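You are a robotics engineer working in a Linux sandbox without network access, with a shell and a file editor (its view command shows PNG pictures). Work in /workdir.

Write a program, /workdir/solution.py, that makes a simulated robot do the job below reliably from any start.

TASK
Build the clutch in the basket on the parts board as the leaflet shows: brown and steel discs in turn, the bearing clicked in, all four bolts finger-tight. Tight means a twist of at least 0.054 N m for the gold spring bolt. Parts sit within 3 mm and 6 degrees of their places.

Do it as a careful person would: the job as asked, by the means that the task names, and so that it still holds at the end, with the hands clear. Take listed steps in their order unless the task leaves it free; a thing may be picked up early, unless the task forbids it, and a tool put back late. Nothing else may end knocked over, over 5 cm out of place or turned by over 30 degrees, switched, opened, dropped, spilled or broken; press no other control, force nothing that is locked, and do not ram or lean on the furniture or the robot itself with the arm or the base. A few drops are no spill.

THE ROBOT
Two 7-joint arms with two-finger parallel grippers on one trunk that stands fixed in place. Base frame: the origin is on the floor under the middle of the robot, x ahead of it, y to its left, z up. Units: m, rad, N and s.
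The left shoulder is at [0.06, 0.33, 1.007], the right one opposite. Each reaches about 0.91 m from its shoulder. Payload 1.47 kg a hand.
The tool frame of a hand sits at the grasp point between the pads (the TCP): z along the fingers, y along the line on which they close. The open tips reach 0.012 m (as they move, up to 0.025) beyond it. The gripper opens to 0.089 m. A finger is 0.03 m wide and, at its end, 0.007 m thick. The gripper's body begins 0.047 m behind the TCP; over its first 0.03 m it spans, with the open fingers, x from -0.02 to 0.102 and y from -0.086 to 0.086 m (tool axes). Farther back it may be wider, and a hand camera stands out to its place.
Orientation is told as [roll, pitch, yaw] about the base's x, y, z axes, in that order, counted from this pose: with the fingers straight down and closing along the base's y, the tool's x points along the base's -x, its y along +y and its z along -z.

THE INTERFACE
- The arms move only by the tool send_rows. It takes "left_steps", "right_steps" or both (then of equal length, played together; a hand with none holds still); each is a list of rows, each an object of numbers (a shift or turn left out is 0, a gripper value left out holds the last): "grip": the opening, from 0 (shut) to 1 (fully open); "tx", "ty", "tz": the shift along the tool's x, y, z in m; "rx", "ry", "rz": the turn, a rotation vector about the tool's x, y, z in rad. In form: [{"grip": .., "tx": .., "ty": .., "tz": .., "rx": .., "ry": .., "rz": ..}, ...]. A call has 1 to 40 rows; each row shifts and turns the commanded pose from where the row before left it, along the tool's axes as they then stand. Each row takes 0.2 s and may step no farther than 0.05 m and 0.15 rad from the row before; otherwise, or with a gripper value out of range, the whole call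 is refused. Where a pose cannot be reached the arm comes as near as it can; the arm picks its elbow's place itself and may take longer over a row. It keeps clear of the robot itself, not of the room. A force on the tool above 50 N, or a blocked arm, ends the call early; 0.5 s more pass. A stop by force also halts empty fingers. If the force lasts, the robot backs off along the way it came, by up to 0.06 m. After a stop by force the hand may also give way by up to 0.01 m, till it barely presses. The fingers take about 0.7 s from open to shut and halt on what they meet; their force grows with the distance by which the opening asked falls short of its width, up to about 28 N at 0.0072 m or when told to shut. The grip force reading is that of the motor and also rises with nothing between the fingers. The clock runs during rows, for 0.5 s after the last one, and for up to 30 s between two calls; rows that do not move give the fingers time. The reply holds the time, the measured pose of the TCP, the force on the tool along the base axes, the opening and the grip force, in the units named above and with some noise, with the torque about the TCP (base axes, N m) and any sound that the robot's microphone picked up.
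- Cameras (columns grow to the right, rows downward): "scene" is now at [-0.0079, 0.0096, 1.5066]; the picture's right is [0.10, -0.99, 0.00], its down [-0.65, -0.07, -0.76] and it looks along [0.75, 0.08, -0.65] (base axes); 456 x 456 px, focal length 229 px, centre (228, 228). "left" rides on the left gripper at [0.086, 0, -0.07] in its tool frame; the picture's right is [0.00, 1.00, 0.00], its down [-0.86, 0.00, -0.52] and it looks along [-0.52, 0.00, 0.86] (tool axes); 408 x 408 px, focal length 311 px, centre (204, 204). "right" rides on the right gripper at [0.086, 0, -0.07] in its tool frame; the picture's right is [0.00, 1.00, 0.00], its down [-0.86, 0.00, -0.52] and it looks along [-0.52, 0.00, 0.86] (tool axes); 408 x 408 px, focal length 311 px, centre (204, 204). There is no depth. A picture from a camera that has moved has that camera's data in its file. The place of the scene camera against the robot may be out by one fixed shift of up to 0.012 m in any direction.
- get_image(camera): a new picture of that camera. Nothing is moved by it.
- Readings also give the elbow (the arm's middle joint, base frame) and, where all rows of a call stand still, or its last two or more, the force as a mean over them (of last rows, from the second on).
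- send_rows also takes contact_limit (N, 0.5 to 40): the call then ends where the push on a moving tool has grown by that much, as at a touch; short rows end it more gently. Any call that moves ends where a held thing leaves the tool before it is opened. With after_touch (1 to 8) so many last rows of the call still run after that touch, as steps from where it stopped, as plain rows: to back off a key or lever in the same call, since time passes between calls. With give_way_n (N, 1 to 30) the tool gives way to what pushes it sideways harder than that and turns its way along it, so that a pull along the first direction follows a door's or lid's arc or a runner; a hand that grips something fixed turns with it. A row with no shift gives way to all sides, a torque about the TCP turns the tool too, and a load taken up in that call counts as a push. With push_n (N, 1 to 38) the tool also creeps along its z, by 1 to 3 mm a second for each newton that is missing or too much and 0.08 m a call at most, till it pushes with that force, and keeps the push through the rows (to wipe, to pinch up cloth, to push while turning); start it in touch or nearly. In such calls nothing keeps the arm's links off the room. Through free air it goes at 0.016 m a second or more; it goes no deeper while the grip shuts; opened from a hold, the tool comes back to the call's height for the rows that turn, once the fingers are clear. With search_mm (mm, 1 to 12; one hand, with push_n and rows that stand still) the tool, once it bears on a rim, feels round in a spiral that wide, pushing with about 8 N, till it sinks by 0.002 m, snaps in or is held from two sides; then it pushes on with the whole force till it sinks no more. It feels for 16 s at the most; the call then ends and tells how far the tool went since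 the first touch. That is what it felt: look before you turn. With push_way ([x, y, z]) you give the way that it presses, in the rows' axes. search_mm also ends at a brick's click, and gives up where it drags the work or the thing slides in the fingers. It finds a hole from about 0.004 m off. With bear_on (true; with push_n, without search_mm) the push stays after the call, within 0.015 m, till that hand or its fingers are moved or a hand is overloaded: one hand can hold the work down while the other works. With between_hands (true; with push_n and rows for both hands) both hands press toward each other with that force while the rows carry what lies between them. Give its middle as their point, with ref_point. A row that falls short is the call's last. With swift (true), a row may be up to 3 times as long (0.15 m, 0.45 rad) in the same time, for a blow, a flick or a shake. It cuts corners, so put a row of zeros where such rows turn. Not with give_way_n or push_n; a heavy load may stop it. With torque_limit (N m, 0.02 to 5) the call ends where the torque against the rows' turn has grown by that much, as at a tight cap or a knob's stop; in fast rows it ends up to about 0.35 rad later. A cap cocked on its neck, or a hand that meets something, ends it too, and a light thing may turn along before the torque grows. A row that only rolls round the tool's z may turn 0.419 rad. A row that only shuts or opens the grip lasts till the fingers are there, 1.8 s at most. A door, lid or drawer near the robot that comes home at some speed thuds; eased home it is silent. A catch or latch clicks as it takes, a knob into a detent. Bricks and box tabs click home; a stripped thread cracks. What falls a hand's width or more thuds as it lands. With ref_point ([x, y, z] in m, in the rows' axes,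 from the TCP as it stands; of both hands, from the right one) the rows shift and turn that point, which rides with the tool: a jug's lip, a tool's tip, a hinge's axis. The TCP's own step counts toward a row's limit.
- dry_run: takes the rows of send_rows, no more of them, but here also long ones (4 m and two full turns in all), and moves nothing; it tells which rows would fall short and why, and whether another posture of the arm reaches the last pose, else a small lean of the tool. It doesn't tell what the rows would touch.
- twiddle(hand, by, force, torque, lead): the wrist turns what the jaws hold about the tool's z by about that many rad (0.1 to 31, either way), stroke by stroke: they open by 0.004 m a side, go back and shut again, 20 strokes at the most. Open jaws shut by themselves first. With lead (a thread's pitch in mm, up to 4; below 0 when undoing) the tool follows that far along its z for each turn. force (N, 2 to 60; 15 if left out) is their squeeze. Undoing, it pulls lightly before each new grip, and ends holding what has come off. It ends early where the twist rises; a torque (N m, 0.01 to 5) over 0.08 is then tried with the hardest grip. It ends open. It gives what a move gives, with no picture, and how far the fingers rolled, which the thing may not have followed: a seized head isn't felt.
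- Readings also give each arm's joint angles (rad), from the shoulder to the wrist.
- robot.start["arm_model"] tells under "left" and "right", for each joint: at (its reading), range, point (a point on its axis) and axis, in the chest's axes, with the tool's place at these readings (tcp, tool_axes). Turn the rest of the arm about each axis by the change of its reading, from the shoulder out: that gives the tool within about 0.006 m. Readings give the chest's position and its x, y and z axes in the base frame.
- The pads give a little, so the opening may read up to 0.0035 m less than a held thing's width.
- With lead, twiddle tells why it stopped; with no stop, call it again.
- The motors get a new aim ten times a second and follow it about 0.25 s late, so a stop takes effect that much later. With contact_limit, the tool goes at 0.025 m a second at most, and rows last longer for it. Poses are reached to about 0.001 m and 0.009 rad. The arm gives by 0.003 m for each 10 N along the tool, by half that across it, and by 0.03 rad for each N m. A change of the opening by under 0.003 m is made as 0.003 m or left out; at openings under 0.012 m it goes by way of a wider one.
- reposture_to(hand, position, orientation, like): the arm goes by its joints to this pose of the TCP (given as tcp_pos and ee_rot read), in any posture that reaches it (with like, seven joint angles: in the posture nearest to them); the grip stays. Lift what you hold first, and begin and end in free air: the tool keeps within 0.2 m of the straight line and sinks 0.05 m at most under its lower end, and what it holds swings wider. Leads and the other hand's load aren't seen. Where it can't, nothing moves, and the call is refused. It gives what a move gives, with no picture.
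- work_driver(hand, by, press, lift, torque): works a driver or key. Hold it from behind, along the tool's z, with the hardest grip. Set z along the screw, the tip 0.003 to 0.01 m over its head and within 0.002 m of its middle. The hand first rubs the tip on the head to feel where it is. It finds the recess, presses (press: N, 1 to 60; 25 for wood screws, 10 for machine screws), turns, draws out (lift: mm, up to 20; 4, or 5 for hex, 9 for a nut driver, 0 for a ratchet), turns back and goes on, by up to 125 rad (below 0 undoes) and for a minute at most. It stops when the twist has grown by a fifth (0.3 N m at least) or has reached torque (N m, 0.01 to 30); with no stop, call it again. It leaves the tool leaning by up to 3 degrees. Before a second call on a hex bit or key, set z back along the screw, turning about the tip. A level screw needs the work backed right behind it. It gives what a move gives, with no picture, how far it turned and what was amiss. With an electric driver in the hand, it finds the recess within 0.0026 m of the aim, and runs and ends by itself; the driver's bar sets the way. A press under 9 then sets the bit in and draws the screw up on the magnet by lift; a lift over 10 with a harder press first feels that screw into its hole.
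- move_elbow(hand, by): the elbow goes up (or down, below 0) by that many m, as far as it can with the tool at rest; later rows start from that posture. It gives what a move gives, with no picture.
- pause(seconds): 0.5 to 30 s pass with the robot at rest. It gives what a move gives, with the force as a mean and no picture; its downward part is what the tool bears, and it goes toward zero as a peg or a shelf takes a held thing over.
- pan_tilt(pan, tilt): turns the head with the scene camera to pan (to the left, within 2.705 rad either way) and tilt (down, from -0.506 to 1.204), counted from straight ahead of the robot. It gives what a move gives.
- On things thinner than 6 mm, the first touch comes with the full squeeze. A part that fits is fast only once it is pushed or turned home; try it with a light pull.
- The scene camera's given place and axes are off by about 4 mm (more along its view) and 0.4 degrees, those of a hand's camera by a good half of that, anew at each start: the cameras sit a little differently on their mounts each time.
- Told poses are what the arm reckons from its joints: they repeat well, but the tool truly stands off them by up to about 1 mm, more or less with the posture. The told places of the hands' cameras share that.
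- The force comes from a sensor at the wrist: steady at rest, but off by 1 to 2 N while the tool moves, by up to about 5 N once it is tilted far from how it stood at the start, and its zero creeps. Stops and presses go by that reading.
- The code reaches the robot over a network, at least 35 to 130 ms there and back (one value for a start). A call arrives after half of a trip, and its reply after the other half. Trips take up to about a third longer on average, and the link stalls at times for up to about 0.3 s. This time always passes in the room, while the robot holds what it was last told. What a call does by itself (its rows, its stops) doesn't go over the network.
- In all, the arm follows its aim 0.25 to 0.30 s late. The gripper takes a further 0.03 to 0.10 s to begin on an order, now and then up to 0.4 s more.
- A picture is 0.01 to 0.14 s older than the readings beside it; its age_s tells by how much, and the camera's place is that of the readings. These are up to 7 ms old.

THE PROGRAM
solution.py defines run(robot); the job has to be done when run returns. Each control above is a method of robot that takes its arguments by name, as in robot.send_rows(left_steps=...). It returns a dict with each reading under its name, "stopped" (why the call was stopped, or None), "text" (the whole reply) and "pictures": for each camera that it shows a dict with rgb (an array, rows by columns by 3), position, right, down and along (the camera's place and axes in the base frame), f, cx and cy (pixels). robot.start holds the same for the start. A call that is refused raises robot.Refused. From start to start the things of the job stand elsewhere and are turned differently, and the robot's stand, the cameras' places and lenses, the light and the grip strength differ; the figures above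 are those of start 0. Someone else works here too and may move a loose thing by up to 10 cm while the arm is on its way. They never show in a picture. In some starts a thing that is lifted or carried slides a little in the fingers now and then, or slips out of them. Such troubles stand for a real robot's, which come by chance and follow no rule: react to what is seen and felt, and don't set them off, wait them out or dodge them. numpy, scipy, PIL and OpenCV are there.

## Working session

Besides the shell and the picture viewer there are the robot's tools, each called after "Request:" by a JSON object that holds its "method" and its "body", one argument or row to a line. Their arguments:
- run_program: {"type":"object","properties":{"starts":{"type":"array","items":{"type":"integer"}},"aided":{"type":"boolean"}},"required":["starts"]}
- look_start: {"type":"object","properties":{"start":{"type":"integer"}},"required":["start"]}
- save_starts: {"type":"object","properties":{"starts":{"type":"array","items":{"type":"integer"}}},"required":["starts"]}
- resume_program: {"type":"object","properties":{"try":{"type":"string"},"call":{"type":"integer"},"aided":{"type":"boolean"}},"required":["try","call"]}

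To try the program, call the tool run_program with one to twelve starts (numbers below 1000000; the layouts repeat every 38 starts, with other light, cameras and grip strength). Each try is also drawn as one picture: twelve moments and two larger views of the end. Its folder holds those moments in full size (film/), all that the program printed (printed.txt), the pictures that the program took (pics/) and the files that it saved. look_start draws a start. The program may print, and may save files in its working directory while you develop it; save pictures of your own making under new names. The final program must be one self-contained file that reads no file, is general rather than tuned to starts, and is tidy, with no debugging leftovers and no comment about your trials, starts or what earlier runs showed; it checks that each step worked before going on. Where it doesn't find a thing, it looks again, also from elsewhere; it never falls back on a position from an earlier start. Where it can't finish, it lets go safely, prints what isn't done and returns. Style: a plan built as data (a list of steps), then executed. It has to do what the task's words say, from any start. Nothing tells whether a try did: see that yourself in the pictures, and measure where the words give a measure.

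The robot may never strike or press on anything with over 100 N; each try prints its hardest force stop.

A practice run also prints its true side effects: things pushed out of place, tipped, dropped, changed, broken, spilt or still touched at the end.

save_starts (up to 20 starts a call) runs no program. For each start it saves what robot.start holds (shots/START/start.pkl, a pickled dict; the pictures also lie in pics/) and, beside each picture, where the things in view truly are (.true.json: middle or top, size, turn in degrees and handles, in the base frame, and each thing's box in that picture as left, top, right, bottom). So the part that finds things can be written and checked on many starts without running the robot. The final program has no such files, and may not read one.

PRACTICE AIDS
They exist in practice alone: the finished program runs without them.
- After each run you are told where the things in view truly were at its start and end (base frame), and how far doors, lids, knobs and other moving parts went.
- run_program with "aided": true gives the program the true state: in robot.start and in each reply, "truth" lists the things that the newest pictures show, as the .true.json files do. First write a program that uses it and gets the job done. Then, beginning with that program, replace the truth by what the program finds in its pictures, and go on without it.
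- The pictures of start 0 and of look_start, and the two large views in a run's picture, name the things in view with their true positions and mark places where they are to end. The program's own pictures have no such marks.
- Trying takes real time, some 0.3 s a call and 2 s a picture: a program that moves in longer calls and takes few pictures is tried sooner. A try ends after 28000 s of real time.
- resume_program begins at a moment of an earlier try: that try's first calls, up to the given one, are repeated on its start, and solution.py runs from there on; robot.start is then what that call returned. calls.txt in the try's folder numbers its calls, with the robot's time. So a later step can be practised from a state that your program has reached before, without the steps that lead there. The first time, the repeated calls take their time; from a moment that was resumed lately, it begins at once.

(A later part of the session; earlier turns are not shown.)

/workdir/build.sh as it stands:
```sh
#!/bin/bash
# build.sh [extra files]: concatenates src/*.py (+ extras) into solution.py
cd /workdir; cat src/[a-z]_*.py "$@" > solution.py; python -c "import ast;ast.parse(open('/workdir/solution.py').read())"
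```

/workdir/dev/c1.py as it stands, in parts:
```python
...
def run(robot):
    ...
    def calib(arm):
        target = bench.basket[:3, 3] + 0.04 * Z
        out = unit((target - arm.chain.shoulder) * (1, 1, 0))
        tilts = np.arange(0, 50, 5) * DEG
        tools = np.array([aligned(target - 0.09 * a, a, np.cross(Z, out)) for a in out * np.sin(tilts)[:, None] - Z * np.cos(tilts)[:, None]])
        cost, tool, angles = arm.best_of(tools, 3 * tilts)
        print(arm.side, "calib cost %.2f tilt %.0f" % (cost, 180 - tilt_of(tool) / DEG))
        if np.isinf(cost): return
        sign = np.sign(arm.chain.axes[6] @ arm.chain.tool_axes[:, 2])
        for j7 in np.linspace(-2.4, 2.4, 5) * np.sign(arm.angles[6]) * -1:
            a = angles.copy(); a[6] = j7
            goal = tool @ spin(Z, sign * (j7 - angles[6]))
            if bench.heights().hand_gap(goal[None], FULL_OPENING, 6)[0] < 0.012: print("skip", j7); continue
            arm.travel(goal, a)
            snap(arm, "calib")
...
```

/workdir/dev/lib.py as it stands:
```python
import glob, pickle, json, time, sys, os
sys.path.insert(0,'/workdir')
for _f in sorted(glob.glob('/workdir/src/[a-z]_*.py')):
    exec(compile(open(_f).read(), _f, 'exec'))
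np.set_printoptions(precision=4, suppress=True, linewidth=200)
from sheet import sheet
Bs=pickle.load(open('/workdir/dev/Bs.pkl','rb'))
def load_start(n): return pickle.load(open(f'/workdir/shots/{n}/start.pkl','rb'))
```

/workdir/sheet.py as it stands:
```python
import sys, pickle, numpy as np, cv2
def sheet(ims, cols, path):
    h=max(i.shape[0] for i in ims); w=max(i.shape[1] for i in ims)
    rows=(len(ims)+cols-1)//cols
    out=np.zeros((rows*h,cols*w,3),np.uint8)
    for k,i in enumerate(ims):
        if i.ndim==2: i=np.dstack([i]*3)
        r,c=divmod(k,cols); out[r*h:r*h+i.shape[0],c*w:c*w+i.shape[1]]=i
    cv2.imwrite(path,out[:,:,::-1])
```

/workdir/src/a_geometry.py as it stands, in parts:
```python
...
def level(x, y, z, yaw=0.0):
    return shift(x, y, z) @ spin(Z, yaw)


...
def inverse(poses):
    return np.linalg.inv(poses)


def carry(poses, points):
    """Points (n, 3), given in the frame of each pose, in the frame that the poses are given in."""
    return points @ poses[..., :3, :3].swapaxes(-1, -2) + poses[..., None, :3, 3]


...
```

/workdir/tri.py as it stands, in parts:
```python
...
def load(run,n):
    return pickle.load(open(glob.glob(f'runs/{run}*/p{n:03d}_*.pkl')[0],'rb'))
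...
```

```bash
cd /workdir; cat > show2.py <<'EOF'
import sys, pickle, numpy as np, cv2
from sheet import sheet
# show2.py data.pkl out cols scale from to
d=pickle.load(open(sys.argv[1],'rb'))['log']
ims=[]
for i,e in list(enumerate(d))[int(sys.argv[5]):int(sys.argv[6])]:
    im=np.ascontiguousarray(e['pic']['rgb'][::-1,::-1]); sc=float(sys.argv[4])
    im=cv2.resize(im,None,fx=sc,fy=sc,interpolation=cv2.INTER_CUBIC)
    cv2.putText(im,f"{i} {e['tag']} {e['side'][0]}",(4,14),0,0.5,(255,255,0),1); ims.append(im)
sheet(ims,int(sys.argv[3]),sys.argv[2])
EOF
python show2.py runs/022_start2/data.pkl v/a.png 5 0.9 0 20; grep -c reposture runs/022_start2/calls.txt; head -30 runs/022_start2/calls.txt | cut -c1-150
```

```text
7
1 9.6 s send_rows
2 13.4 s send_rows
3 13.6 s get_image
4 14.7 s pause
5 17.8 s send_rows
6 18.0 s get_image
7 19.1 s pause
8 23.7 s send_rows
9 23.9 s get_image
10 25.0 s pause
11 26.9 s send_rows
12 30.5 s reposture_to
13 32.2 s send_rows
14 32.3 s get_image
15 33.5 s pause
16 36.6 s send_rows
17 36.9 s get_image
18 38.0 s pause
19 40.0 s send_rows
20 43.7 s reposture_to
21 44.8 s send_rows
22 49.2 s send_rows
23 49.4 s get_image
24 50.5 s pause
25 54.0 s send_rows
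26 54.1 s get_image
27 55.3 s pause
28 58.1 s send_rows
29 58.3 s get_image
30 59.5 s pause
```

View /workdir/v/a.png

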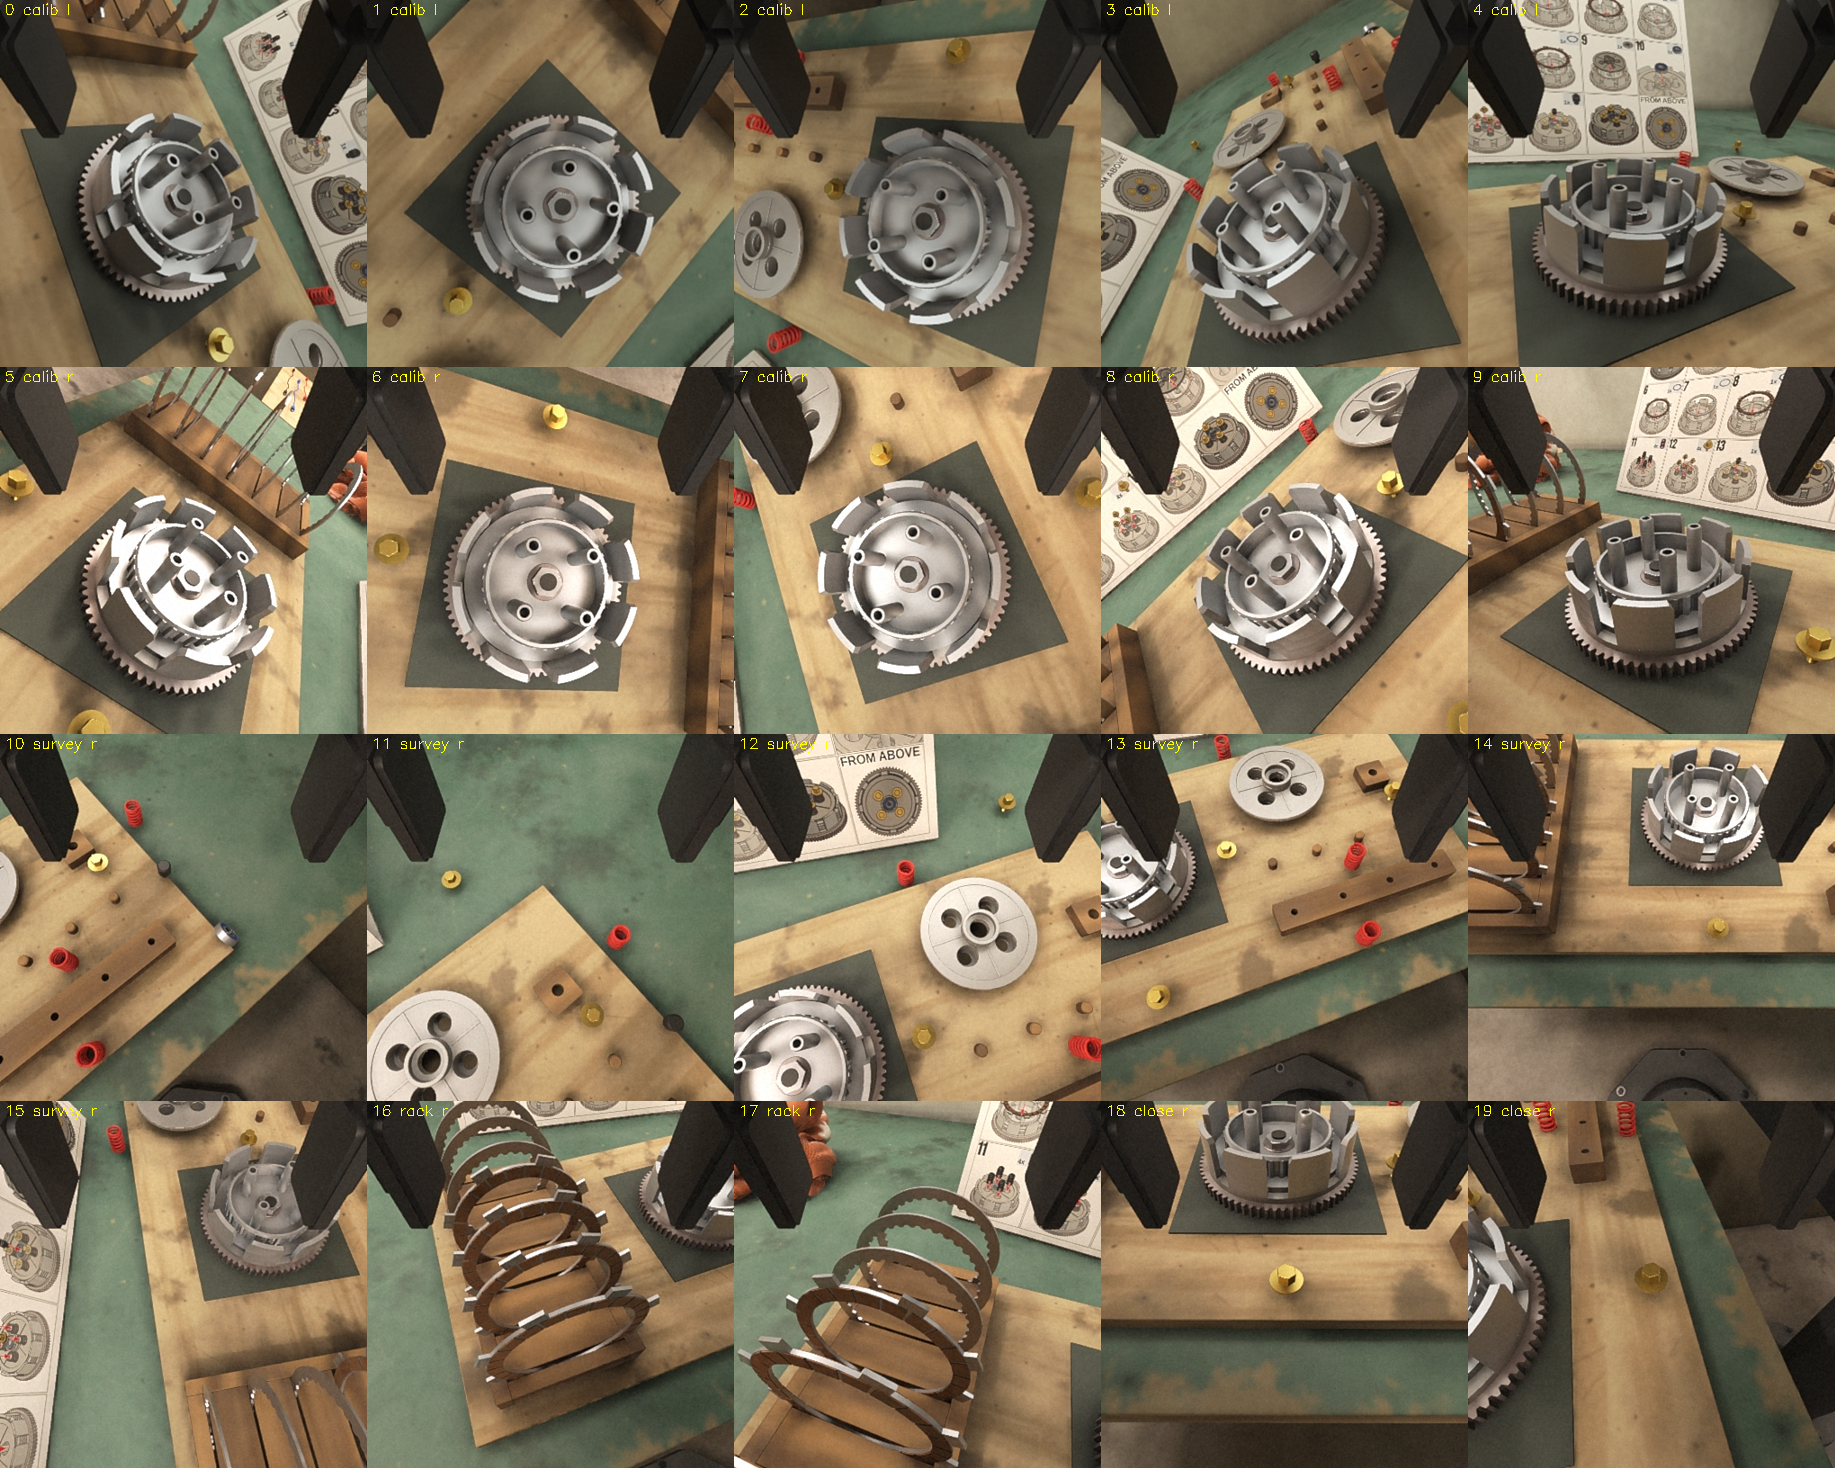

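```bash
cd /workdir; sed -i 's/np.cross(Z, out))/np.cross(out, Z))/' dev/c1.py; ./build.sh dev/c1.py
```

```text
(no output)
```

Request:
{"method": "run_program", "body": {
  "starts": [7,10,12,13,16,17,27,32,34,24],
  "aided": true
}}

```text
start 7: the program crashed; ended at 120 s after 66 calls; force stops 0; side effects: none; picture: runs/023_start7/film.png
truly, at the start (base frame, m): brown friction disc middle [0.607, 0.298, 0.81], turned -90.0 degrees; steel clutch disc middle [0.751, 0.298, 0.805], turned -90.0 degrees; brown friction disc middle [0.643, 0.298, 0.81], turned -90.0 degrees; steel clutch disc middle [0.787, 0.298, 0.805], turned -90.0 degrees; brown friction disc middle [0.679, 0.298, 0.81], turned -90.0 degrees; steel clutch disc middle [0.823, 0.298, 0.805], turned -90.0 degrees; brown friction disc middle [0.715, 0.298, 0.81], turned -90.0 degrees; four-cup pressure plate middle [0.785, -0.09, 0.765], turned -90.0 degrees; red clutch spring middle [0.604, -0.082, 0.766], turned -169.0 degrees; red clutch spring middle [0.576, -0.042, 0.766], turned -98.0 degrees; red clutch spring middle [0.598, 0.066, 0.766], turned -34.0 degrees; red clutch spring middle [0.878, -0.216, 0.754], turned -43.0 degrees; black lifter pin middle [0.655, -0.241, 0.761], turned -143.0 degrees; gold spring bolt middle [0.663, -0.016, 0.763], turned 77.0 degrees; gold spring bolt middle [0.73, -0.178, 0.763], turned -138.0 degrees; gold spring bolt middle [0.611, -0.016, 0.763], turned 78.0 degrees
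truly, at the end (base frame, m): brown friction disc middle [0.607, 0.298, 0.81], turned -90.0 degrees; steel clutch disc middle [0.751, 0.298, 0.805], turned -90.0 degrees; brown friction disc middle [0.643, 0.298, 0.81], turned -90.0 degrees; steel clutch disc middle [0.787, 0.298, 0.805], turned -90.0 degrees; brown friction disc middle [0.679, 0.298, 0.81], turned -90.0 degrees; steel clutch disc middle [0.823, 0.298, 0.805], turned -90.0 degrees; brown friction disc middle [0.715, 0.298, 0.81], turned -90.0 degrees; four-cup pressure plate middle [0.785, -0.09, 0.765], turned -90.0 degrees; red clutch spring middle [0.576, -0.042, 0.766], turned -98.0 degrees; red clutch spring middle [0.878, -0.216, 0.754], turned -43.0 degrees; clutch parts board middle [0.715, 0.06, 0.758], turned -90.0 degrees; clutch basket with hub middle [0.725, 0.09, 0.782], turned -90.0 degrees; clutch leaflet middle [1.039, 0.123, 0.873], turned -85.0 degrees; orange shop t-shirt middle [1.007, 0.634, 0.784], its own corners (two of the hem, then the upper outer ends) [[0.999, 0.727, 0.743], [1.026, 0.623, 0.742], [0.879, 0.714, 0.752], [1.067, 0.702, 0.741]], the middle of its top edge [0.975, 0.523, 0.745], 12% lying open
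left calib cost 1.02 tilt 5
t 33.7
right calib cost 1.38 tilt 15
t 67.2
t 110.0
Traceback (most recent call last):
  File "solution.py", line 699, in run
    small = [t for t in things.values() if "disc" not in t["name"] and max(t["size"]) < 0.11]
                                                                           ~^^^^^^^^
KeyError: 'size'

start 10: the program crashed; ended at 72 s after 43 calls; force stops 0; side effects: none; picture: runs/023_start10/film.png
truly, at the start (base frame, m): brown friction disc middle [0.254, 0.534, 0.81], turned -45.0 degrees; steel clutch disc middle [0.356, 0.636, 0.805], turned -45.0 degrees; brown friction disc middle [0.279, 0.559, 0.81], turned -45.0 degrees; steel clutch disc middle [0.381, 0.661, 0.805], turned -45.0 degrees; brown friction disc middle [0.305, 0.585, 0.81], turned -45.0 degrees; steel clutch disc middle [0.407, 0.687, 0.805], turned -45.0 degrees; brown friction disc middle [0.33, 0.61, 0.81], turned -45.0 degrees; four-cup pressure plate middle [0.654, 0.385, 0.765], turned -45.0 degrees; red clutch spring middle [0.56, 0.607, 0.749], turned -41.0 degrees; red clutch spring middle [0.701, 0.311, 0.766], turned 9.0 degrees; red clutch spring middle [0.408, 0.306, 0.754], turned 86.0 degrees; red clutch spring middle [0.712, 0.227, 0.766], turned 45.0 degrees; black lifter pin middle [0.804, 0.32, 0.761], turned 72.0 degrees; gold spring bolt middle [0.681, 0.473, 0.751], turned -163.0 degrees; gold spring bolt middle [0.631, 0.244, 0.763], turned 140.0 degrees; gold spring bolt middle [0.465, 0.253, 0.751], turned 162.0 degrees
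truly, at the end (base frame, m): brown friction disc middle [0.254, 0.534, 0.81], turned -45.0 degrees; steel clutch disc middle [0.356, 0.636, 0.805], turned -45.0 degrees; brown friction disc middle [0.279, 0.559, 0.81], turned -45.0 degrees; steel clutch disc middle [0.381, 0.661, 0.805], turned -45.0 degrees; brown friction disc middle [0.305, 0.585, 0.81], turned -45.0 degrees; steel clutch disc middle [0.407, 0.687, 0.805], turned -45.0 degrees; brown friction disc middle [0.33, 0.61, 0.81], turned -45.0 degrees; four-cup pressure plate middle [0.654, 0.385, 0.765], turned -45.0 degrees; red clutch spring middle [0.56, 0.607, 0.749], turned -41.0 degrees; red clutch spring middle [0.701, 0.311, 0.766], turned 9.0 degrees; red clutch spring middle [0.408, 0.306, 0.754], turned 86.0 degrees; red clutch spring middle [0.712, 0.227, 0.766], turned 45.0 degrees; black lifter pin middle [0.804, 0.32, 0.761], turned 72.0 degrees; gold spring bolt middle [0.681, 0.473, 0.751], turned -163.0 degrees; gold spring bolt middle [0.631, 0.244, 0.763], turned 140.0 degrees; gold spring bolt middle [0.465, 0.253, 0.751], turned 162.0 degrees
left calib cost 0.72 tilt 0
t 31.4
right calib cost 2.81 tilt 40
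Traceback (most recent call last):
  File "solution.py", line 692, in run
    calib(use(side))
    ~~~~~^^^^^^^^^^^
  File "solution.py", line 681, in calib
    arm.travel(goal, a)
    ~~~~~~~~~~^^^^^^^^^
  File "solution.py", line 494, in travel
    if height >= 0.07 and self.repose(up[-1], down[-1], end):
                          ~~~~~~~~~~~^^^^^^^^^^^^^^^^^^^^^^^
  File "solution.py", line 500, in repose
    self.move(start)
    ~~~~~~~~~^^^^^^^
  File "solution.py", line 442, in move
    raise Setback(f"the {self.side} arm fell short of its goal")
<run_path>.Setback: the right arm fell short of its goal

start 12: the program ran to its end; ended at 219 s after 144 calls; force stops 0; side effects: none; picture: runs/023_start12/film.png
truly, at the start (base frame, m): brown friction disc middle [0.407, 0.248, 0.81], turned -90.0 degrees; steel clutch disc middle [0.551, 0.248, 0.805], turned -90.0 degrees; brown friction disc middle [0.443, 0.248, 0.81], turned -90.0 degrees; steel clutch disc middle [0.587, 0.248, 0.805], turned -90.0 degrees; brown friction disc middle [0.479, 0.248, 0.81], turned -90.0 degrees; steel clutch disc middle [0.623, 0.248, 0.805], turned -90.0 degrees; brown friction disc middle [0.515, 0.248, 0.81], turned -90.0 degrees; four-cup pressure plate middle [0.551, -0.13, 0.765], turned 175.0 degrees; red clutch spring middle [0.682, 0.121, 0.749], turned 90.0 degrees; red clutch spring middle [0.346, -0.092, 0.754], turned 4.0 degrees; red clutch spring middle [0.352, 0.033, 0.754], turned 179.0 degrees; red clutch spring middle [0.402, -0.319, 0.754], turned 32.0 degrees; black lifter pin middle [0.575, -0.295, 0.761], turned -124.0 degrees; gold spring bolt middle [0.431, -0.012, 0.763], turned -49.0 degrees; gold spring bolt middle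 [0.68, -0.195, 0.751], turned -26.0 degrees; gold spring bolt middle [0.335, -0.029, 0.751], turned -123.0 degrees
truly, at the end (base frame, m): brown friction disc middle [0.407, 0.248, 0.81], turned -90.0 degrees; steel clutch disc middle [0.551, 0.248, 0.805], turned -90.0 degrees; brown friction disc middle [0.443, 0.248, 0.81], turned -90.0 degrees; steel clutch disc middle [0.588, 0.248, 0.805], turned -90.0 degrees; brown friction disc middle [0.479, 0.248, 0.81], turned -90.0 degrees; steel clutch disc middle [0.624, 0.247, 0.805], turned -90.0 degrees; brown friction disc middle [0.515, 0.248, 0.81], turned -90.0 degrees; four-cup pressure plate middle [0.551, -0.13, 0.765], turned 175.0 degrees; red clutch spring middle [0.352, 0.033, 0.754], turned 179.0 degrees; red clutch spring middle [0.402, -0.319, 0.754], turned 32.0 degrees; black lifter pin middle [0.575, -0.295, 0.761], turned -124.0 degrees; gold spring bolt middle [0.431, -0.012, 0.763], turned -49.0 degrees; gold spring bolt middle [0.68, -0.195, 0.751], turned -26.0 degrees; gold spring bolt middle [0.622, -0.254, 0.763], turned 18.0 degrees; blue release bearing middle [0.522, -0.334, 0.744], turned -47.0 degrees; clutch basket with hub middle [0.525, 0.04, 0.782], turned -90.0 degrees
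left calib cost 0.70 tilt 0
t 30.8
right calib cost 0.43 tilt 0
t 66.0
t 94.5
t 218.6 11 small

start 13: the program crashed; ended at 106 s after 65 calls; force stops 0; side effects: none; picture: runs/023_start13/film.png
truly, at the start (base frame, m): brown friction disc middle [0.457, 0.348, 0.81], turned -90.0 degrees; steel clutch disc middle [0.601, 0.348, 0.805], turned -90.0 degrees; brown friction disc middle [0.493, 0.348, 0.81], turned -90.0 degrees; steel clutch disc middle [0.637, 0.348, 0.805], turned -90.0 degrees; brown friction disc middle [0.529, 0.348, 0.81], turned -90.0 degrees; steel clutch disc middle [0.673, 0.348, 0.805], turned -90.0 degrees; brown friction disc middle [0.565, 0.348, 0.81], turned -90.0 degrees; four-cup pressure plate middle [0.653, -0.022, 0.765], turned 73.0 degrees; red clutch spring middle [0.587, -0.133, 0.766], turned -151.0 degrees; red clutch spring middle [0.396, 0.065, 0.754], turned 90.0 degrees; red clutch spring middle [0.463, 0.091, 0.766], turned 49.0 degrees; red clutch spring middle [0.723, -0.187, 0.754], turned 54.0 degrees; black lifter pin middle [0.499, -0.234, 0.75], turned -171.0 degrees; gold spring bolt middle [0.409, 0.14, 0.751], turned -35.0 degrees; gold spring bolt middle [0.719, -0.122, 0.751], turned 133.0 degrees; gold spring bolt middle [0.483, 0.038, 0.762], turned 157.0 degrees
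truly, at the end (base frame, m): brown friction disc middle [0.457, 0.348, 0.81], turned -90.0 degrees; steel clutch disc middle [0.601, 0.348, 0.805], turned -90.0 degrees; brown friction disc middle [0.493, 0.348, 0.81], turned -90.0 degrees; steel clutch disc middle [0.637, 0.348, 0.805], turned -90.0 degrees; brown friction disc middle [0.529, 0.348, 0.81], turned -90.0 degrees; steel clutch disc middle [0.673, 0.348, 0.805], turned -90.0 degrees; brown friction disc middle [0.565, 0.348, 0.81], turned -90.0 degrees; four-cup pressure plate middle [0.653, -0.022, 0.765], turned 73.0 degrees; red clutch spring middle [0.396, 0.065, 0.754], turned 90.0 degrees; red clutch spring middle [0.463, 0.091, 0.766], turned 49.0 degrees; black lifter pin middle [0.499, -0.234, 0.75], turned -171.0 degrees; gold spring bolt middle [0.409, 0.14, 0.751], turned -35.0 degrees; gold spring bolt middle [0.483, 0.038, 0.762], turned 157.0 degrees; blue release bearing middle [0.42, -0.204, 0.752], turned 36.0 degrees; clutch basket with hub middle [0.575, 0.14, 0.782], turned -90.0 degrees; clutch parts board middle [0.565, 0.11, 0.758], turned -90.0 degrees
left calib cost 0.73 tilt 0
t 32.8
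right calib cost 0.63 tilt 0
t 66.3
t 90.9
Traceback (most recent call last):
  File "solution.py", line 699, in run
    small = [t for t in things.values() if "disc" not in t["name"] and max(t["size"]) < 0.11]
                                                                           ~^^^^^^^^
KeyError: 'size'

start 16: the program crashed; ended at 106 s after 68 calls; force stops 0; side effects: none; picture: runs/023_start16/film.png
truly, at the start (base frame, m): brown friction disc middle [0.457, 0.248, 0.81], turned -90.0 degrees; steel clutch disc middle [0.601, 0.248, 0.805], turned -90.0 degrees; brown friction disc middle [0.493, 0.248, 0.81], turned -90.0 degrees; steel clutch disc middle [0.637, 0.248, 0.805], turned -90.0 degrees; brown friction disc middle [0.529, 0.248, 0.81], turned -90.0 degrees; steel clutch disc middle [0.673, 0.248, 0.805], turned -90.0 degrees; brown friction disc middle [0.565, 0.248, 0.81], turned -90.0 degrees; four-cup pressure plate middle [0.635, -0.14, 0.765], turned -90.0 degrees; red clutch spring middle [0.745, -0.233, 0.754], turned -104.0 degrees; red clutch spring middle [0.442, -0.136, 0.766], turned 25.0 degrees; red clutch spring middle [0.501, -0.072, 0.766], turned 43.0 degrees; red clutch spring middle [0.402, -0.317, 0.754], turned 146.0 degrees; black lifter pin middle [0.578, -0.348, 0.749], turned 24.0 degrees; gold spring bolt middle [0.7, 0.112, 0.763], turned 163.0 degrees; gold spring bolt middle [0.43, -0.199, 0.763], turned -109.0 degrees; gold spring bolt middle [0.588, -0.233, 0.763], turned -71.0 degrees
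truly, at the end (base frame, m): brown friction disc middle [0.457, 0.248, 0.81], turned -90.0 degrees; steel clutch disc middle [0.601, 0.248, 0.805], turned -90.0 degrees; brown friction disc middle [0.493, 0.248, 0.81], turned -90.0 degrees; steel clutch disc middle [0.637, 0.248, 0.805], turned -90.0 degrees; brown friction disc middle [0.529, 0.248, 0.81], turned -90.0 degrees; steel clutch disc middle [0.673, 0.248, 0.805], turned -90.0 degrees; brown friction disc middle [0.565, 0.248, 0.81], turned -90.0 degrees; four-cup pressure plate middle [0.635, -0.14, 0.765], turned -90.0 degrees; red clutch spring middle [0.442, -0.136, 0.766], turned 25.0 degrees; red clutch spring middle [0.402, -0.317, 0.754], turned 146.0 degrees; gold spring bolt middle [0.43, -0.199, 0.763], turned -109.0 degrees; clutch basket with hub middle [0.575, 0.04, 0.782], turned -90.0 degrees; clutch parts board middle [0.565, 0.01, 0.758], turned -90.0 degrees; clutch leaflet middle [0.894, 0.022, 0.873], turned -106.0 degrees; orange shop t-shirt middle [0.857, 0.584, 0.784], its own corners (two of the hem, then the upper outer ends) [[0.849, 0.677, 0.743], [0.876, 0.573, 0.742], [0.729, 0.664, 0.752], [0.917, 0.652, 0.741]], the middle of its top edge [0.826, 0.473, 0.745], 12% lying open
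left calib cost 0.72 tilt 0
t 32.4
right calib cost 0.49 tilt 0
t 63.2
t 87.7
Traceback (most recent call last):
  File "solution.py", line 699, in run
    small = [t for t in things.values() if "disc" not in t["name"] and max(t["size"]) < 0.11]
                                                                           ~^^^^^^^^
KeyError: 'size'

start 17: the program ran to its end; ended at 208 s after 141 calls; force stops 0; side effects: none; picture: runs/023_start17/film.png
truly, at the start (base frame, m): brown friction disc middle [0.407, 0.348, 0.81], turned -90.0 degrees; steel clutch disc middle [0.551, 0.348, 0.805], turned -90.0 degrees; brown friction disc middle [0.443, 0.348, 0.81], turned -90.0 degrees; steel clutch disc middle [0.587, 0.348, 0.805], turned -90.0 degrees; brown friction disc middle [0.479, 0.348, 0.81], turned -90.0 degrees; steel clutch disc middle [0.623, 0.348, 0.805], turned -90.0 degrees; brown friction disc middle [0.515, 0.348, 0.81], turned -90.0 degrees; four-cup pressure plate middle [0.585, -0.04, 0.765], turned -90.0 degrees; red clutch spring middle [0.678, 0.189, 0.754], turned 55.0 degrees; red clutch spring middle [0.668, 0.025, 0.754], turned 67.0 degrees; red clutch spring middle [0.38, 0.115, 0.766], turned -66.0 degrees; red clutch spring middle [0.357, -0.17, 0.749], turned -92.0 degrees; black lifter pin middle [0.556, -0.24, 0.747], turned -178.0 degrees; gold spring bolt middle [0.432, 0.105, 0.763], turned -105.0 degrees; gold spring bolt middle [0.357, -0.101, 0.751], turned 13.0 degrees; gold spring bolt middle [0.452, 0.061, 0.763], turned 105.0 degrees
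truly, at the end (base frame, m): brown friction disc middle [0.407, 0.348, 0.81], turned -90.0 degrees; brown friction disc middle [0.443, 0.348, 0.81], turned -90.0 degrees; brown friction disc middle [0.479, 0.348, 0.81], turned -90.0 degrees; brown friction disc middle [0.515, 0.348, 0.81], turned -90.0 degrees; four-cup pressure plate middle [0.585, -0.04, 0.765], turned -90.0 degrees; red clutch spring middle [0.38, 0.115, 0.766], turned -66.0 degrees; red clutch spring middle [0.357, -0.17, 0.749], turned -92.0 degrees; black lifter pin middle [0.556, -0.24, 0.747], turned -178.0 degrees; gold spring bolt middle [0.357, -0.101, 0.751], turned 13.0 degrees; gold spring bolt middle [0.472, -0.176, 0.763], turned -172.0 degrees; blue release bearing middle [0.507, -0.16, 0.756], turned 84.0 degrees; clutch basket with hub middle [0.525, 0.14, 0.782], turned -90.0 degrees; clutch parts board middle [0.515, 0.11, 0.758], turned -90.0 degrees
left calib cost 0.80 tilt 0
t 32.9
right calib cost 0.55 tilt 0
t 65.7
t 89.7
t 208.5 11 small

start 27: the program crashed; ended at 111 s after 64 calls; force stops 0; side effects: none; picture: runs/023_start27/film.png
truly, at the start (base frame, m): brown friction disc middle [0.557, 0.298, 0.81], turned -90.0 degrees; steel clutch disc middle [0.701, 0.298, 0.805], turned -90.0 degrees; brown friction disc middle [0.593, 0.298, 0.81], turned -90.0 degrees; steel clutch disc middle [0.737, 0.298, 0.805], turned -90.0 degrees; brown friction disc middle [0.629, 0.298, 0.81], turned -90.0 degrees; steel clutch disc middle [0.773, 0.298, 0.805], turned -90.0 degrees; brown friction disc middle [0.665, 0.298, 0.81], turned -90.0 degrees; four-cup pressure plate middle [0.749, -0.105, 0.765], turned -134.0 degrees; red clutch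 spring middle [0.604, -0.119, 0.766], turned 114.0 degrees; red clutch spring middle [0.569, 0.021, 0.766], turned -142.0 degrees; red clutch spring middle [0.529, -0.135, 0.766], turned -119.0 degrees; red clutch spring middle [0.568, -0.283, 0.749], turned 0.0 degrees; black lifter pin middle [0.539, -0.218, 0.761], turned -95.0 degrees; gold spring bolt middle [0.627, -0.054, 0.763], turned -5.0 degrees; gold spring bolt middle [0.496, -0.177, 0.751], turned -180.0 degrees; gold spring bolt middle [0.502, 0.011, 0.751], turned 5.0 degrees
truly, at the end (base frame, m): brown friction disc middle [0.557, 0.298, 0.81], turned -90.0 degrees; steel clutch disc middle [0.701, 0.298, 0.805], turned -90.0 degrees; brown friction disc middle [0.593, 0.298, 0.81], turned -90.0 degrees; steel clutch disc middle [0.737, 0.298, 0.805], turned -90.0 degrees; brown friction disc middle [0.629, 0.298, 0.81], turned -90.0 degrees; steel clutch disc middle [0.773, 0.298, 0.805], turned -90.0 degrees; brown friction disc middle [0.665, 0.298, 0.81], turned -90.0 degrees; four-cup pressure plate middle [0.749, -0.105, 0.765], turned -134.0 degrees; gold spring bolt middle [0.496, -0.177, 0.751], turned -180.0 degrees; clutch parts board middle [0.665, 0.06, 0.758], turned -90.0 degrees; clutch basket with hub middle [0.675, 0.09, 0.782], turned -90.0 degrees; clutch leaflet middle [0.965, 0.12, 0.873], turned -87.0 degrees; orange shop t-shirt middle [0.957, 0.634, 0.784], its own corners (two of the hem, then the upper outer ends) [[0.949, 0.727, 0.743], [0.976, 0.623, 0.742], [0.829, 0.714, 0.752], [1.017, 0.702, 0.741]], the middle of its top edge [0.925, 0.523, 0.745], 12% lying open
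left calib cost 0.74 tilt 0
t 34.2
right calib cost 1.10 tilt 10
t 69.8
t 103.2
Traceback (most recent call last):
  File "solution.py", line 699, in run
    small = [t for t in things.values() if "disc" not in t["name"] and max(t["size"]) < 0.11]
                                                                           ~^^^^^^^^
KeyError: 'size'

start 32: the program crashed; ended at 107 s after 68 calls; force stops 0; side effects: none; picture: runs/023_start32/film.png
truly, at the start (base frame, m): brown friction disc middle [0.507, 0.248, 0.81], turned -90.0 degrees; steel clutch disc middle [0.651, 0.248, 0.805], turned -90.0 degrees; brown friction disc middle [0.543, 0.248, 0.81], turned -90.0 degrees; steel clutch disc middle [0.687, 0.248, 0.805], turned -90.0 degrees; brown friction disc middle [0.579, 0.248, 0.81], turned -90.0 degrees; steel clutch disc middle [0.723, 0.248, 0.805], turned -90.0 degrees; brown friction disc middle [0.615, 0.248, 0.81], turned -90.0 degrees; four-cup pressure plate middle [0.635, -0.104, 0.765], turned 3.0 degrees; red clutch spring middle [0.457, 0.026, 0.754], turned 137.0 degrees; red clutch spring middle [0.81, -0.23, 0.754], turned -99.0 degrees; red clutch spring middle [0.783, 0.062, 0.749], turned -91.0 degrees; red clutch spring middle [0.46, -0.293, 0.754], turned 146.0 degrees; black lifter pin middle [0.755, -0.338, 0.747], turned 1.0 degrees; gold spring bolt middle [0.479, -0.026, 0.763], turned 158.0 degrees; gold spring bolt middle [0.63, -0.22, 0.763], turned -173.0 degrees; gold spring bolt middle [0.438, -0.123, 0.751], turned -160.0 degrees
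truly, at the end (base frame, m): brown friction disc middle [0.507, 0.248, 0.81], turned -90.0 degrees; steel clutch disc middle [0.651, 0.248, 0.805], turned -90.0 degrees; brown friction disc middle [0.543, 0.248, 0.81], turned -90.0 degrees; steel clutch disc middle [0.687, 0.248, 0.805], turned -90.0 degrees; brown friction disc middle [0.579, 0.248, 0.81], turned -90.0 degrees; steel clutch disc middle [0.723, 0.248, 0.805], turned -90.0 degrees; brown friction disc middle [0.615, 0.248, 0.81], turned -90.0 degrees; four-cup pressure plate middle [0.635, -0.104, 0.765], turned 3.0 degrees; red clutch spring middle [0.457, 0.026, 0.754], turned 137.0 degrees; red clutch spring middle [0.46, -0.293, 0.754], turned 146.0 degrees; gold spring bolt middle [0.479, -0.026, 0.763], turned 158.0 degrees; gold spring bolt middle [0.438, -0.123, 0.751], turned -160.0 degrees; gold spring bolt middle [0.511, -0.304, 0.763], turned -174.0 degrees; clutch basket with hub middle [0.625, 0.04, 0.782], turned -90.0 degrees; clutch parts board middle [0.615, 0.01, 0.758], turned -90.0 degrees; clutch leaflet middle [0.938, 0.096, 0.873], turned -101.0 degrees
left calib cost 0.76 tilt 0
t 34.4
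right calib cost 0.54 tilt 0
t 65.5
t 88.1
Traceback (most recent call last):
  File "solution.py", line 699, in run
    small = [t for t in things.values() if "disc" not in t["name"] and max(t["size"]) < 0.11]
                                                                           ~^^^^^^^^
KeyError: 'size'

start 34: the program crashed; ended at 109 s after 69 calls; force stops 0; side effects: none; picture: runs/023_start34/film.png
truly, at the start (base frame, m): brown friction disc middle [0.457, 0.248, 0.81], turned -90.0 degrees; steel clutch disc middle [0.601, 0.248, 0.805], turned -90.0 degrees; brown friction disc middle [0.493, 0.248, 0.81], turned -90.0 degrees; steel clutch disc middle [0.637, 0.248, 0.805], turned -90.0 degrees; brown friction disc middle [0.529, 0.248, 0.81], turned -90.0 degrees; steel clutch disc middle [0.673, 0.248, 0.805], turned -90.0 degrees; brown friction disc middle [0.565, 0.248, 0.81], turned -90.0 degrees; four-cup pressure plate middle [0.643, -0.118, 0.765], turned -139.0 degrees; red clutch spring middle [0.484, 0.05, 0.766], turned -108.0 degrees; red clutch spring middle [0.43, -0.177, 0.766], turned -24.0 degrees; red clutch spring middle [0.622, -0.289, 0.766], turned -1.0 degrees; black lifter pin middle [0.57, -0.348, 0.747], turned 117.0 degrees; gold spring bolt middle [0.504, -0.13, 0.763], turned -118.0 degrees; gold spring bolt middle [0.434, 0.018, 0.763], turned -150.0 degrees; gold spring bolt middle [0.667, -0.226, 0.763], turned -112.0 degrees; gold spring bolt middle [0.544, -0.246, 0.763], turned -33.0 degrees
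truly, at the end (base frame, m): brown friction disc middle [0.457, 0.248, 0.81], turned -90.0 degrees; steel clutch disc middle [0.601, 0.248, 0.805], turned -90.0 degrees; brown friction disc middle [0.493, 0.248, 0.81], turned -90.0 degrees; steel clutch disc middle [0.637, 0.248, 0.805], turned -90.0 degrees; brown friction disc middle [0.529, 0.248, 0.81], turned -90.0 degrees; steel clutch disc middle [0.673, 0.248, 0.805], turned -90.0 degrees; brown friction disc middle [0.565, 0.248, 0.81], turned -90.0 degrees; four-cup pressure plate middle [0.643, -0.118, 0.765], turned -139.0 degrees; red clutch spring middle [0.484, 0.05, 0.766], turned -108.0 degrees; red clutch spring middle [0.43, -0.177, 0.766], turned -24.0 degrees; gold spring bolt middle [0.434, 0.018, 0.763], turned -150.0 degrees; clutch basket with hub middle [0.575, 0.04, 0.782], turned -90.0 degrees; clutch parts board middle [0.565, 0.01, 0.758], turned -90.0 degrees; clutch leaflet middle [0.881, 0.076, 0.873], turned -90.0 degrees; orange shop t-shirt middle [0.857, 0.584, 0.784], its own corners (two of the hem, then the upper outer ends) [[0.849, 0.677, 0.743], [0.876, 0.573, 0.742], [0.729, 0.664, 0.752], [0.917, 0.652, 0.741]], the middle of its top edge [0.826, 0.473, 0.745], 12% lying open
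left calib cost 0.71 tilt 0
t 35.1
right calib cost 0.47 tilt 0
t 69.1
t 93.2
Traceback (most recent call last):
  File "solution.py", line 699, in run
    small = [t for t in things.values() if "disc" not in t["name"] and max(t["size"]) < 0.11]
                                                                           ~^^^^^^^^
KeyError: 'size'

start 24: the program crashed; ended at 109 s after 67 calls; force stops 0; side effects: none; picture: runs/023_start24/film.png
truly, at the start (base frame, m): brown friction disc middle [0.507, 0.398, 0.81], turned -90.0 degrees; steel clutch disc middle [0.651, 0.398, 0.805], turned -90.0 degrees; brown friction disc middle [0.543, 0.398, 0.81], turned -90.0 degrees; steel clutch disc middle [0.687, 0.398, 0.805], turned -90.0 degrees; brown friction disc middle [0.579, 0.398, 0.81], turned -90.0 degrees; steel clutch disc middle [0.723, 0.398, 0.805], turned -90.0 degrees; brown friction disc middle [0.615, 0.398, 0.81], turned -90.0 degrees; four-cup pressure plate middle [0.672, -0.008, 0.765], turned 87.0 degrees; red clutch spring middle [0.56, 0.076, 0.766], turned -172.0 degrees; red clutch spring middle [0.452, -0.059, 0.749], turned 89.0 degrees; red clutch spring middle [0.59, -0.052, 0.766], turned -90.0 degrees; red clutch spring middle [0.653, -0.177, 0.754], turned 48.0 degrees; black lifter pin middle [0.797, -0.137, 0.749], turned 170.0 degrees; gold spring bolt middle [0.453, 0.144, 0.751], turned -93.0 degrees; gold spring bolt middle [0.516, 0.097, 0.763], turned -33.0 degrees; gold spring bolt middle [0.5, -0.157, 0.763], turned 38.0 degrees
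truly, at the end (base frame, m): brown friction disc middle [0.507, 0.398, 0.81], turned -90.0 degrees; steel clutch disc middle [0.651, 0.398, 0.805], turned -90.0 degrees; brown friction disc middle [0.543, 0.398, 0.81], turned -90.0 degrees; steel clutch disc middle [0.687, 0.398, 0.805], turned -90.0 degrees; brown friction disc middle [0.579, 0.398, 0.81], turned -90.0 degrees; steel clutch disc middle [0.723, 0.398, 0.805], turned -90.0 degrees; brown friction disc middle [0.615, 0.398, 0.81], turned -90.0 degrees; four-cup pressure plate middle [0.672, -0.008, 0.765], turned 87.0 degrees; red clutch spring middle [0.452, -0.059, 0.749], turned 89.0 degrees; gold spring bolt middle [0.453, 0.144, 0.751], turned -93.0 degrees; gold spring bolt middle [0.466, 0.22, 0.751], turned 98.0 degrees; clutch basket with hub middle [0.625, 0.19, 0.782], turned -90.0 degrees; clutch parts board middle [0.615, 0.16, 0.758], turned -90.0 degrees; clutch leaflet middle [0.908, 0.174, 0.873], turned -87.0 degrees; orange shop t-shirt middle [0.908, 0.733, 0.784], its own corners (two of the hem, then the upper outer ends) [[0.9, 0.827, 0.743], [0.926, 0.723, 0.742], [0.779, 0.814, 0.752], [0.967, 0.802, 0.741]], the middle of its top edge [0.876, 0.623, 0.745], 12% lying open
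left calib cost 0.65 tilt 0
t 35.5
right calib cost 1.46 tilt 15
t 69.5
t 101.6
Traceback (most recent call last):
  File "solution.py", line 699, in run
    small = [t for t in things.values() if "disc" not in t["name"] and max(t["size"]) < 0.11]
                                                                           ~^^^^^^^^
KeyError: 'size'
```

```bash
cd /workdir; tail -12 runs/023_start10/calls.txt | cut -c1-250; python - <<'EOF'
exec(open('dev/lib.py').read())
for f in sorted(glob.glob('runs/02[23]_start*/data.pkl')):
    n=int(f.split('start')[1].split('/')[0]); d=pickle.load(open(f,'rb')); B=Bs[n%38]; T=inverse(level(B[0],B[1],0,B[2]))
    for t in d['things']:
        if 'leaflet' in t['name']: print(n,carry(T,np.array([t['centre']]))[0],t['size'],t['yaw'],t.get('tilt'),t['foot_top_z'])
        elif t.get('tilt',0) not in (0,) and 'disc' not in t['name']: print('   ',n,t['name'],carry(T,np.array([t['centre']]))[0],t['tilt'],t['yaw'])
EOF
```

```text
29 58.1 s send_rows
30 58.2 s get_image
31 59.3 s pause
32 60.8 s send_rows
33 62.6 s send_rows
34 64.6 s send_rows
35 66.7 s send_rows
36 67.8 s pause
37 68.8 s send_rows
38 70.0 s pause
39 70.8 s send_rows
40 71.9 s pause
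2 [0.307 0.005 0.873] [0.42, 0.193, 0.265] -98.0 0 [0.74, 1.005]
    2 blue release bearing [-0.134 -0.355  0.752] 55 69.0
    10 red clutch spring [0.15   0.0432 0.749 ] 90 -41.0
10 [0.3169 0.0404 0.873 ] [0.42, 0.193, 0.265] -59.0 0 [0.74, 1.005]
    12 red clutch spring [0.157 0.081 0.749] 90 90.0
    12 gold spring bolt [-0.19  -0.069  0.751] 180 -123.0
12 [ 0.296 -0.055  0.873] [0.42, 0.193, 0.265] -86.0 0 [0.74, 1.005]
    13 gold spring bolt [-0.092 -0.102  0.762] 122 157.0
13 [0.295 0.    0.873] [0.42, 0.193, 0.265] -99.0 0 [0.74, 1.005]
    13 blue release bearing [-0.155 -0.344  0.752] 47 36.0
    16 black lifter pin [ 0.003 -0.388  0.749] 180 24.0
    16 blue release bearing [ 0.072 -0.355  0.752] 49 -118.0
16 [ 0.319 -0.018  0.873] [0.42, 0.193, 0.265] -106.0 0 [0.74, 1.005]
    17 red clutch spring [-0.168 -0.31   0.749] 90 -92.0
    17 black lifter pin [ 0.031 -0.38   0.747] 90 -178.0
    17 gold spring bolt [-0.073 -0.079  0.763] 133 105.0
17 [0.314 0.006 0.873] [0.42, 0.193, 0.265] -93.0 0 [0.74, 1.005]
    24 red clutch spring [-0.173 -0.249  0.749] 90 89.0
    24 black lifter pin [ 0.172 -0.327  0.749] 180 170.0
24 [ 0.283 -0.016  0.873] [0.42, 0.193, 0.265] -87.0 0 [0.74, 1.005]
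    27 red clutch spring [-0.107 -0.373  0.749] 90 0.0
27 [0.29  0.03  0.873] [0.42, 0.193, 0.265] -87.0 0 [0.74, 1.005]
    32 red clutch spring [0.158 0.022 0.749] 90 -91.0
    32 black lifter pin [ 0.13  -0.378  0.747] 90 1.0
    32 gold spring bolt [-0.187 -0.163  0.751] 180 -160.0
    32 gold spring bolt [-0.114 -0.344  0.763] 180 -174.0
32 [0.313 0.056 0.873] [0.42, 0.193, 0.265] -101.0 0 [0.74, 1.005]
    34 black lifter pin [-0.005 -0.388  0.747] 90 117.0
    34 gold spring bolt [-0.031 -0.286  0.763] 12 -33.0
34 [0.306 0.036 0.873] [0.42, 0.193, 0.265] -90.0 0 [0.74, 1.005]
7 [0.314 0.033 0.873] [0.42, 0.193, 0.265] -85.0 0 [0.74, 1.005]
```

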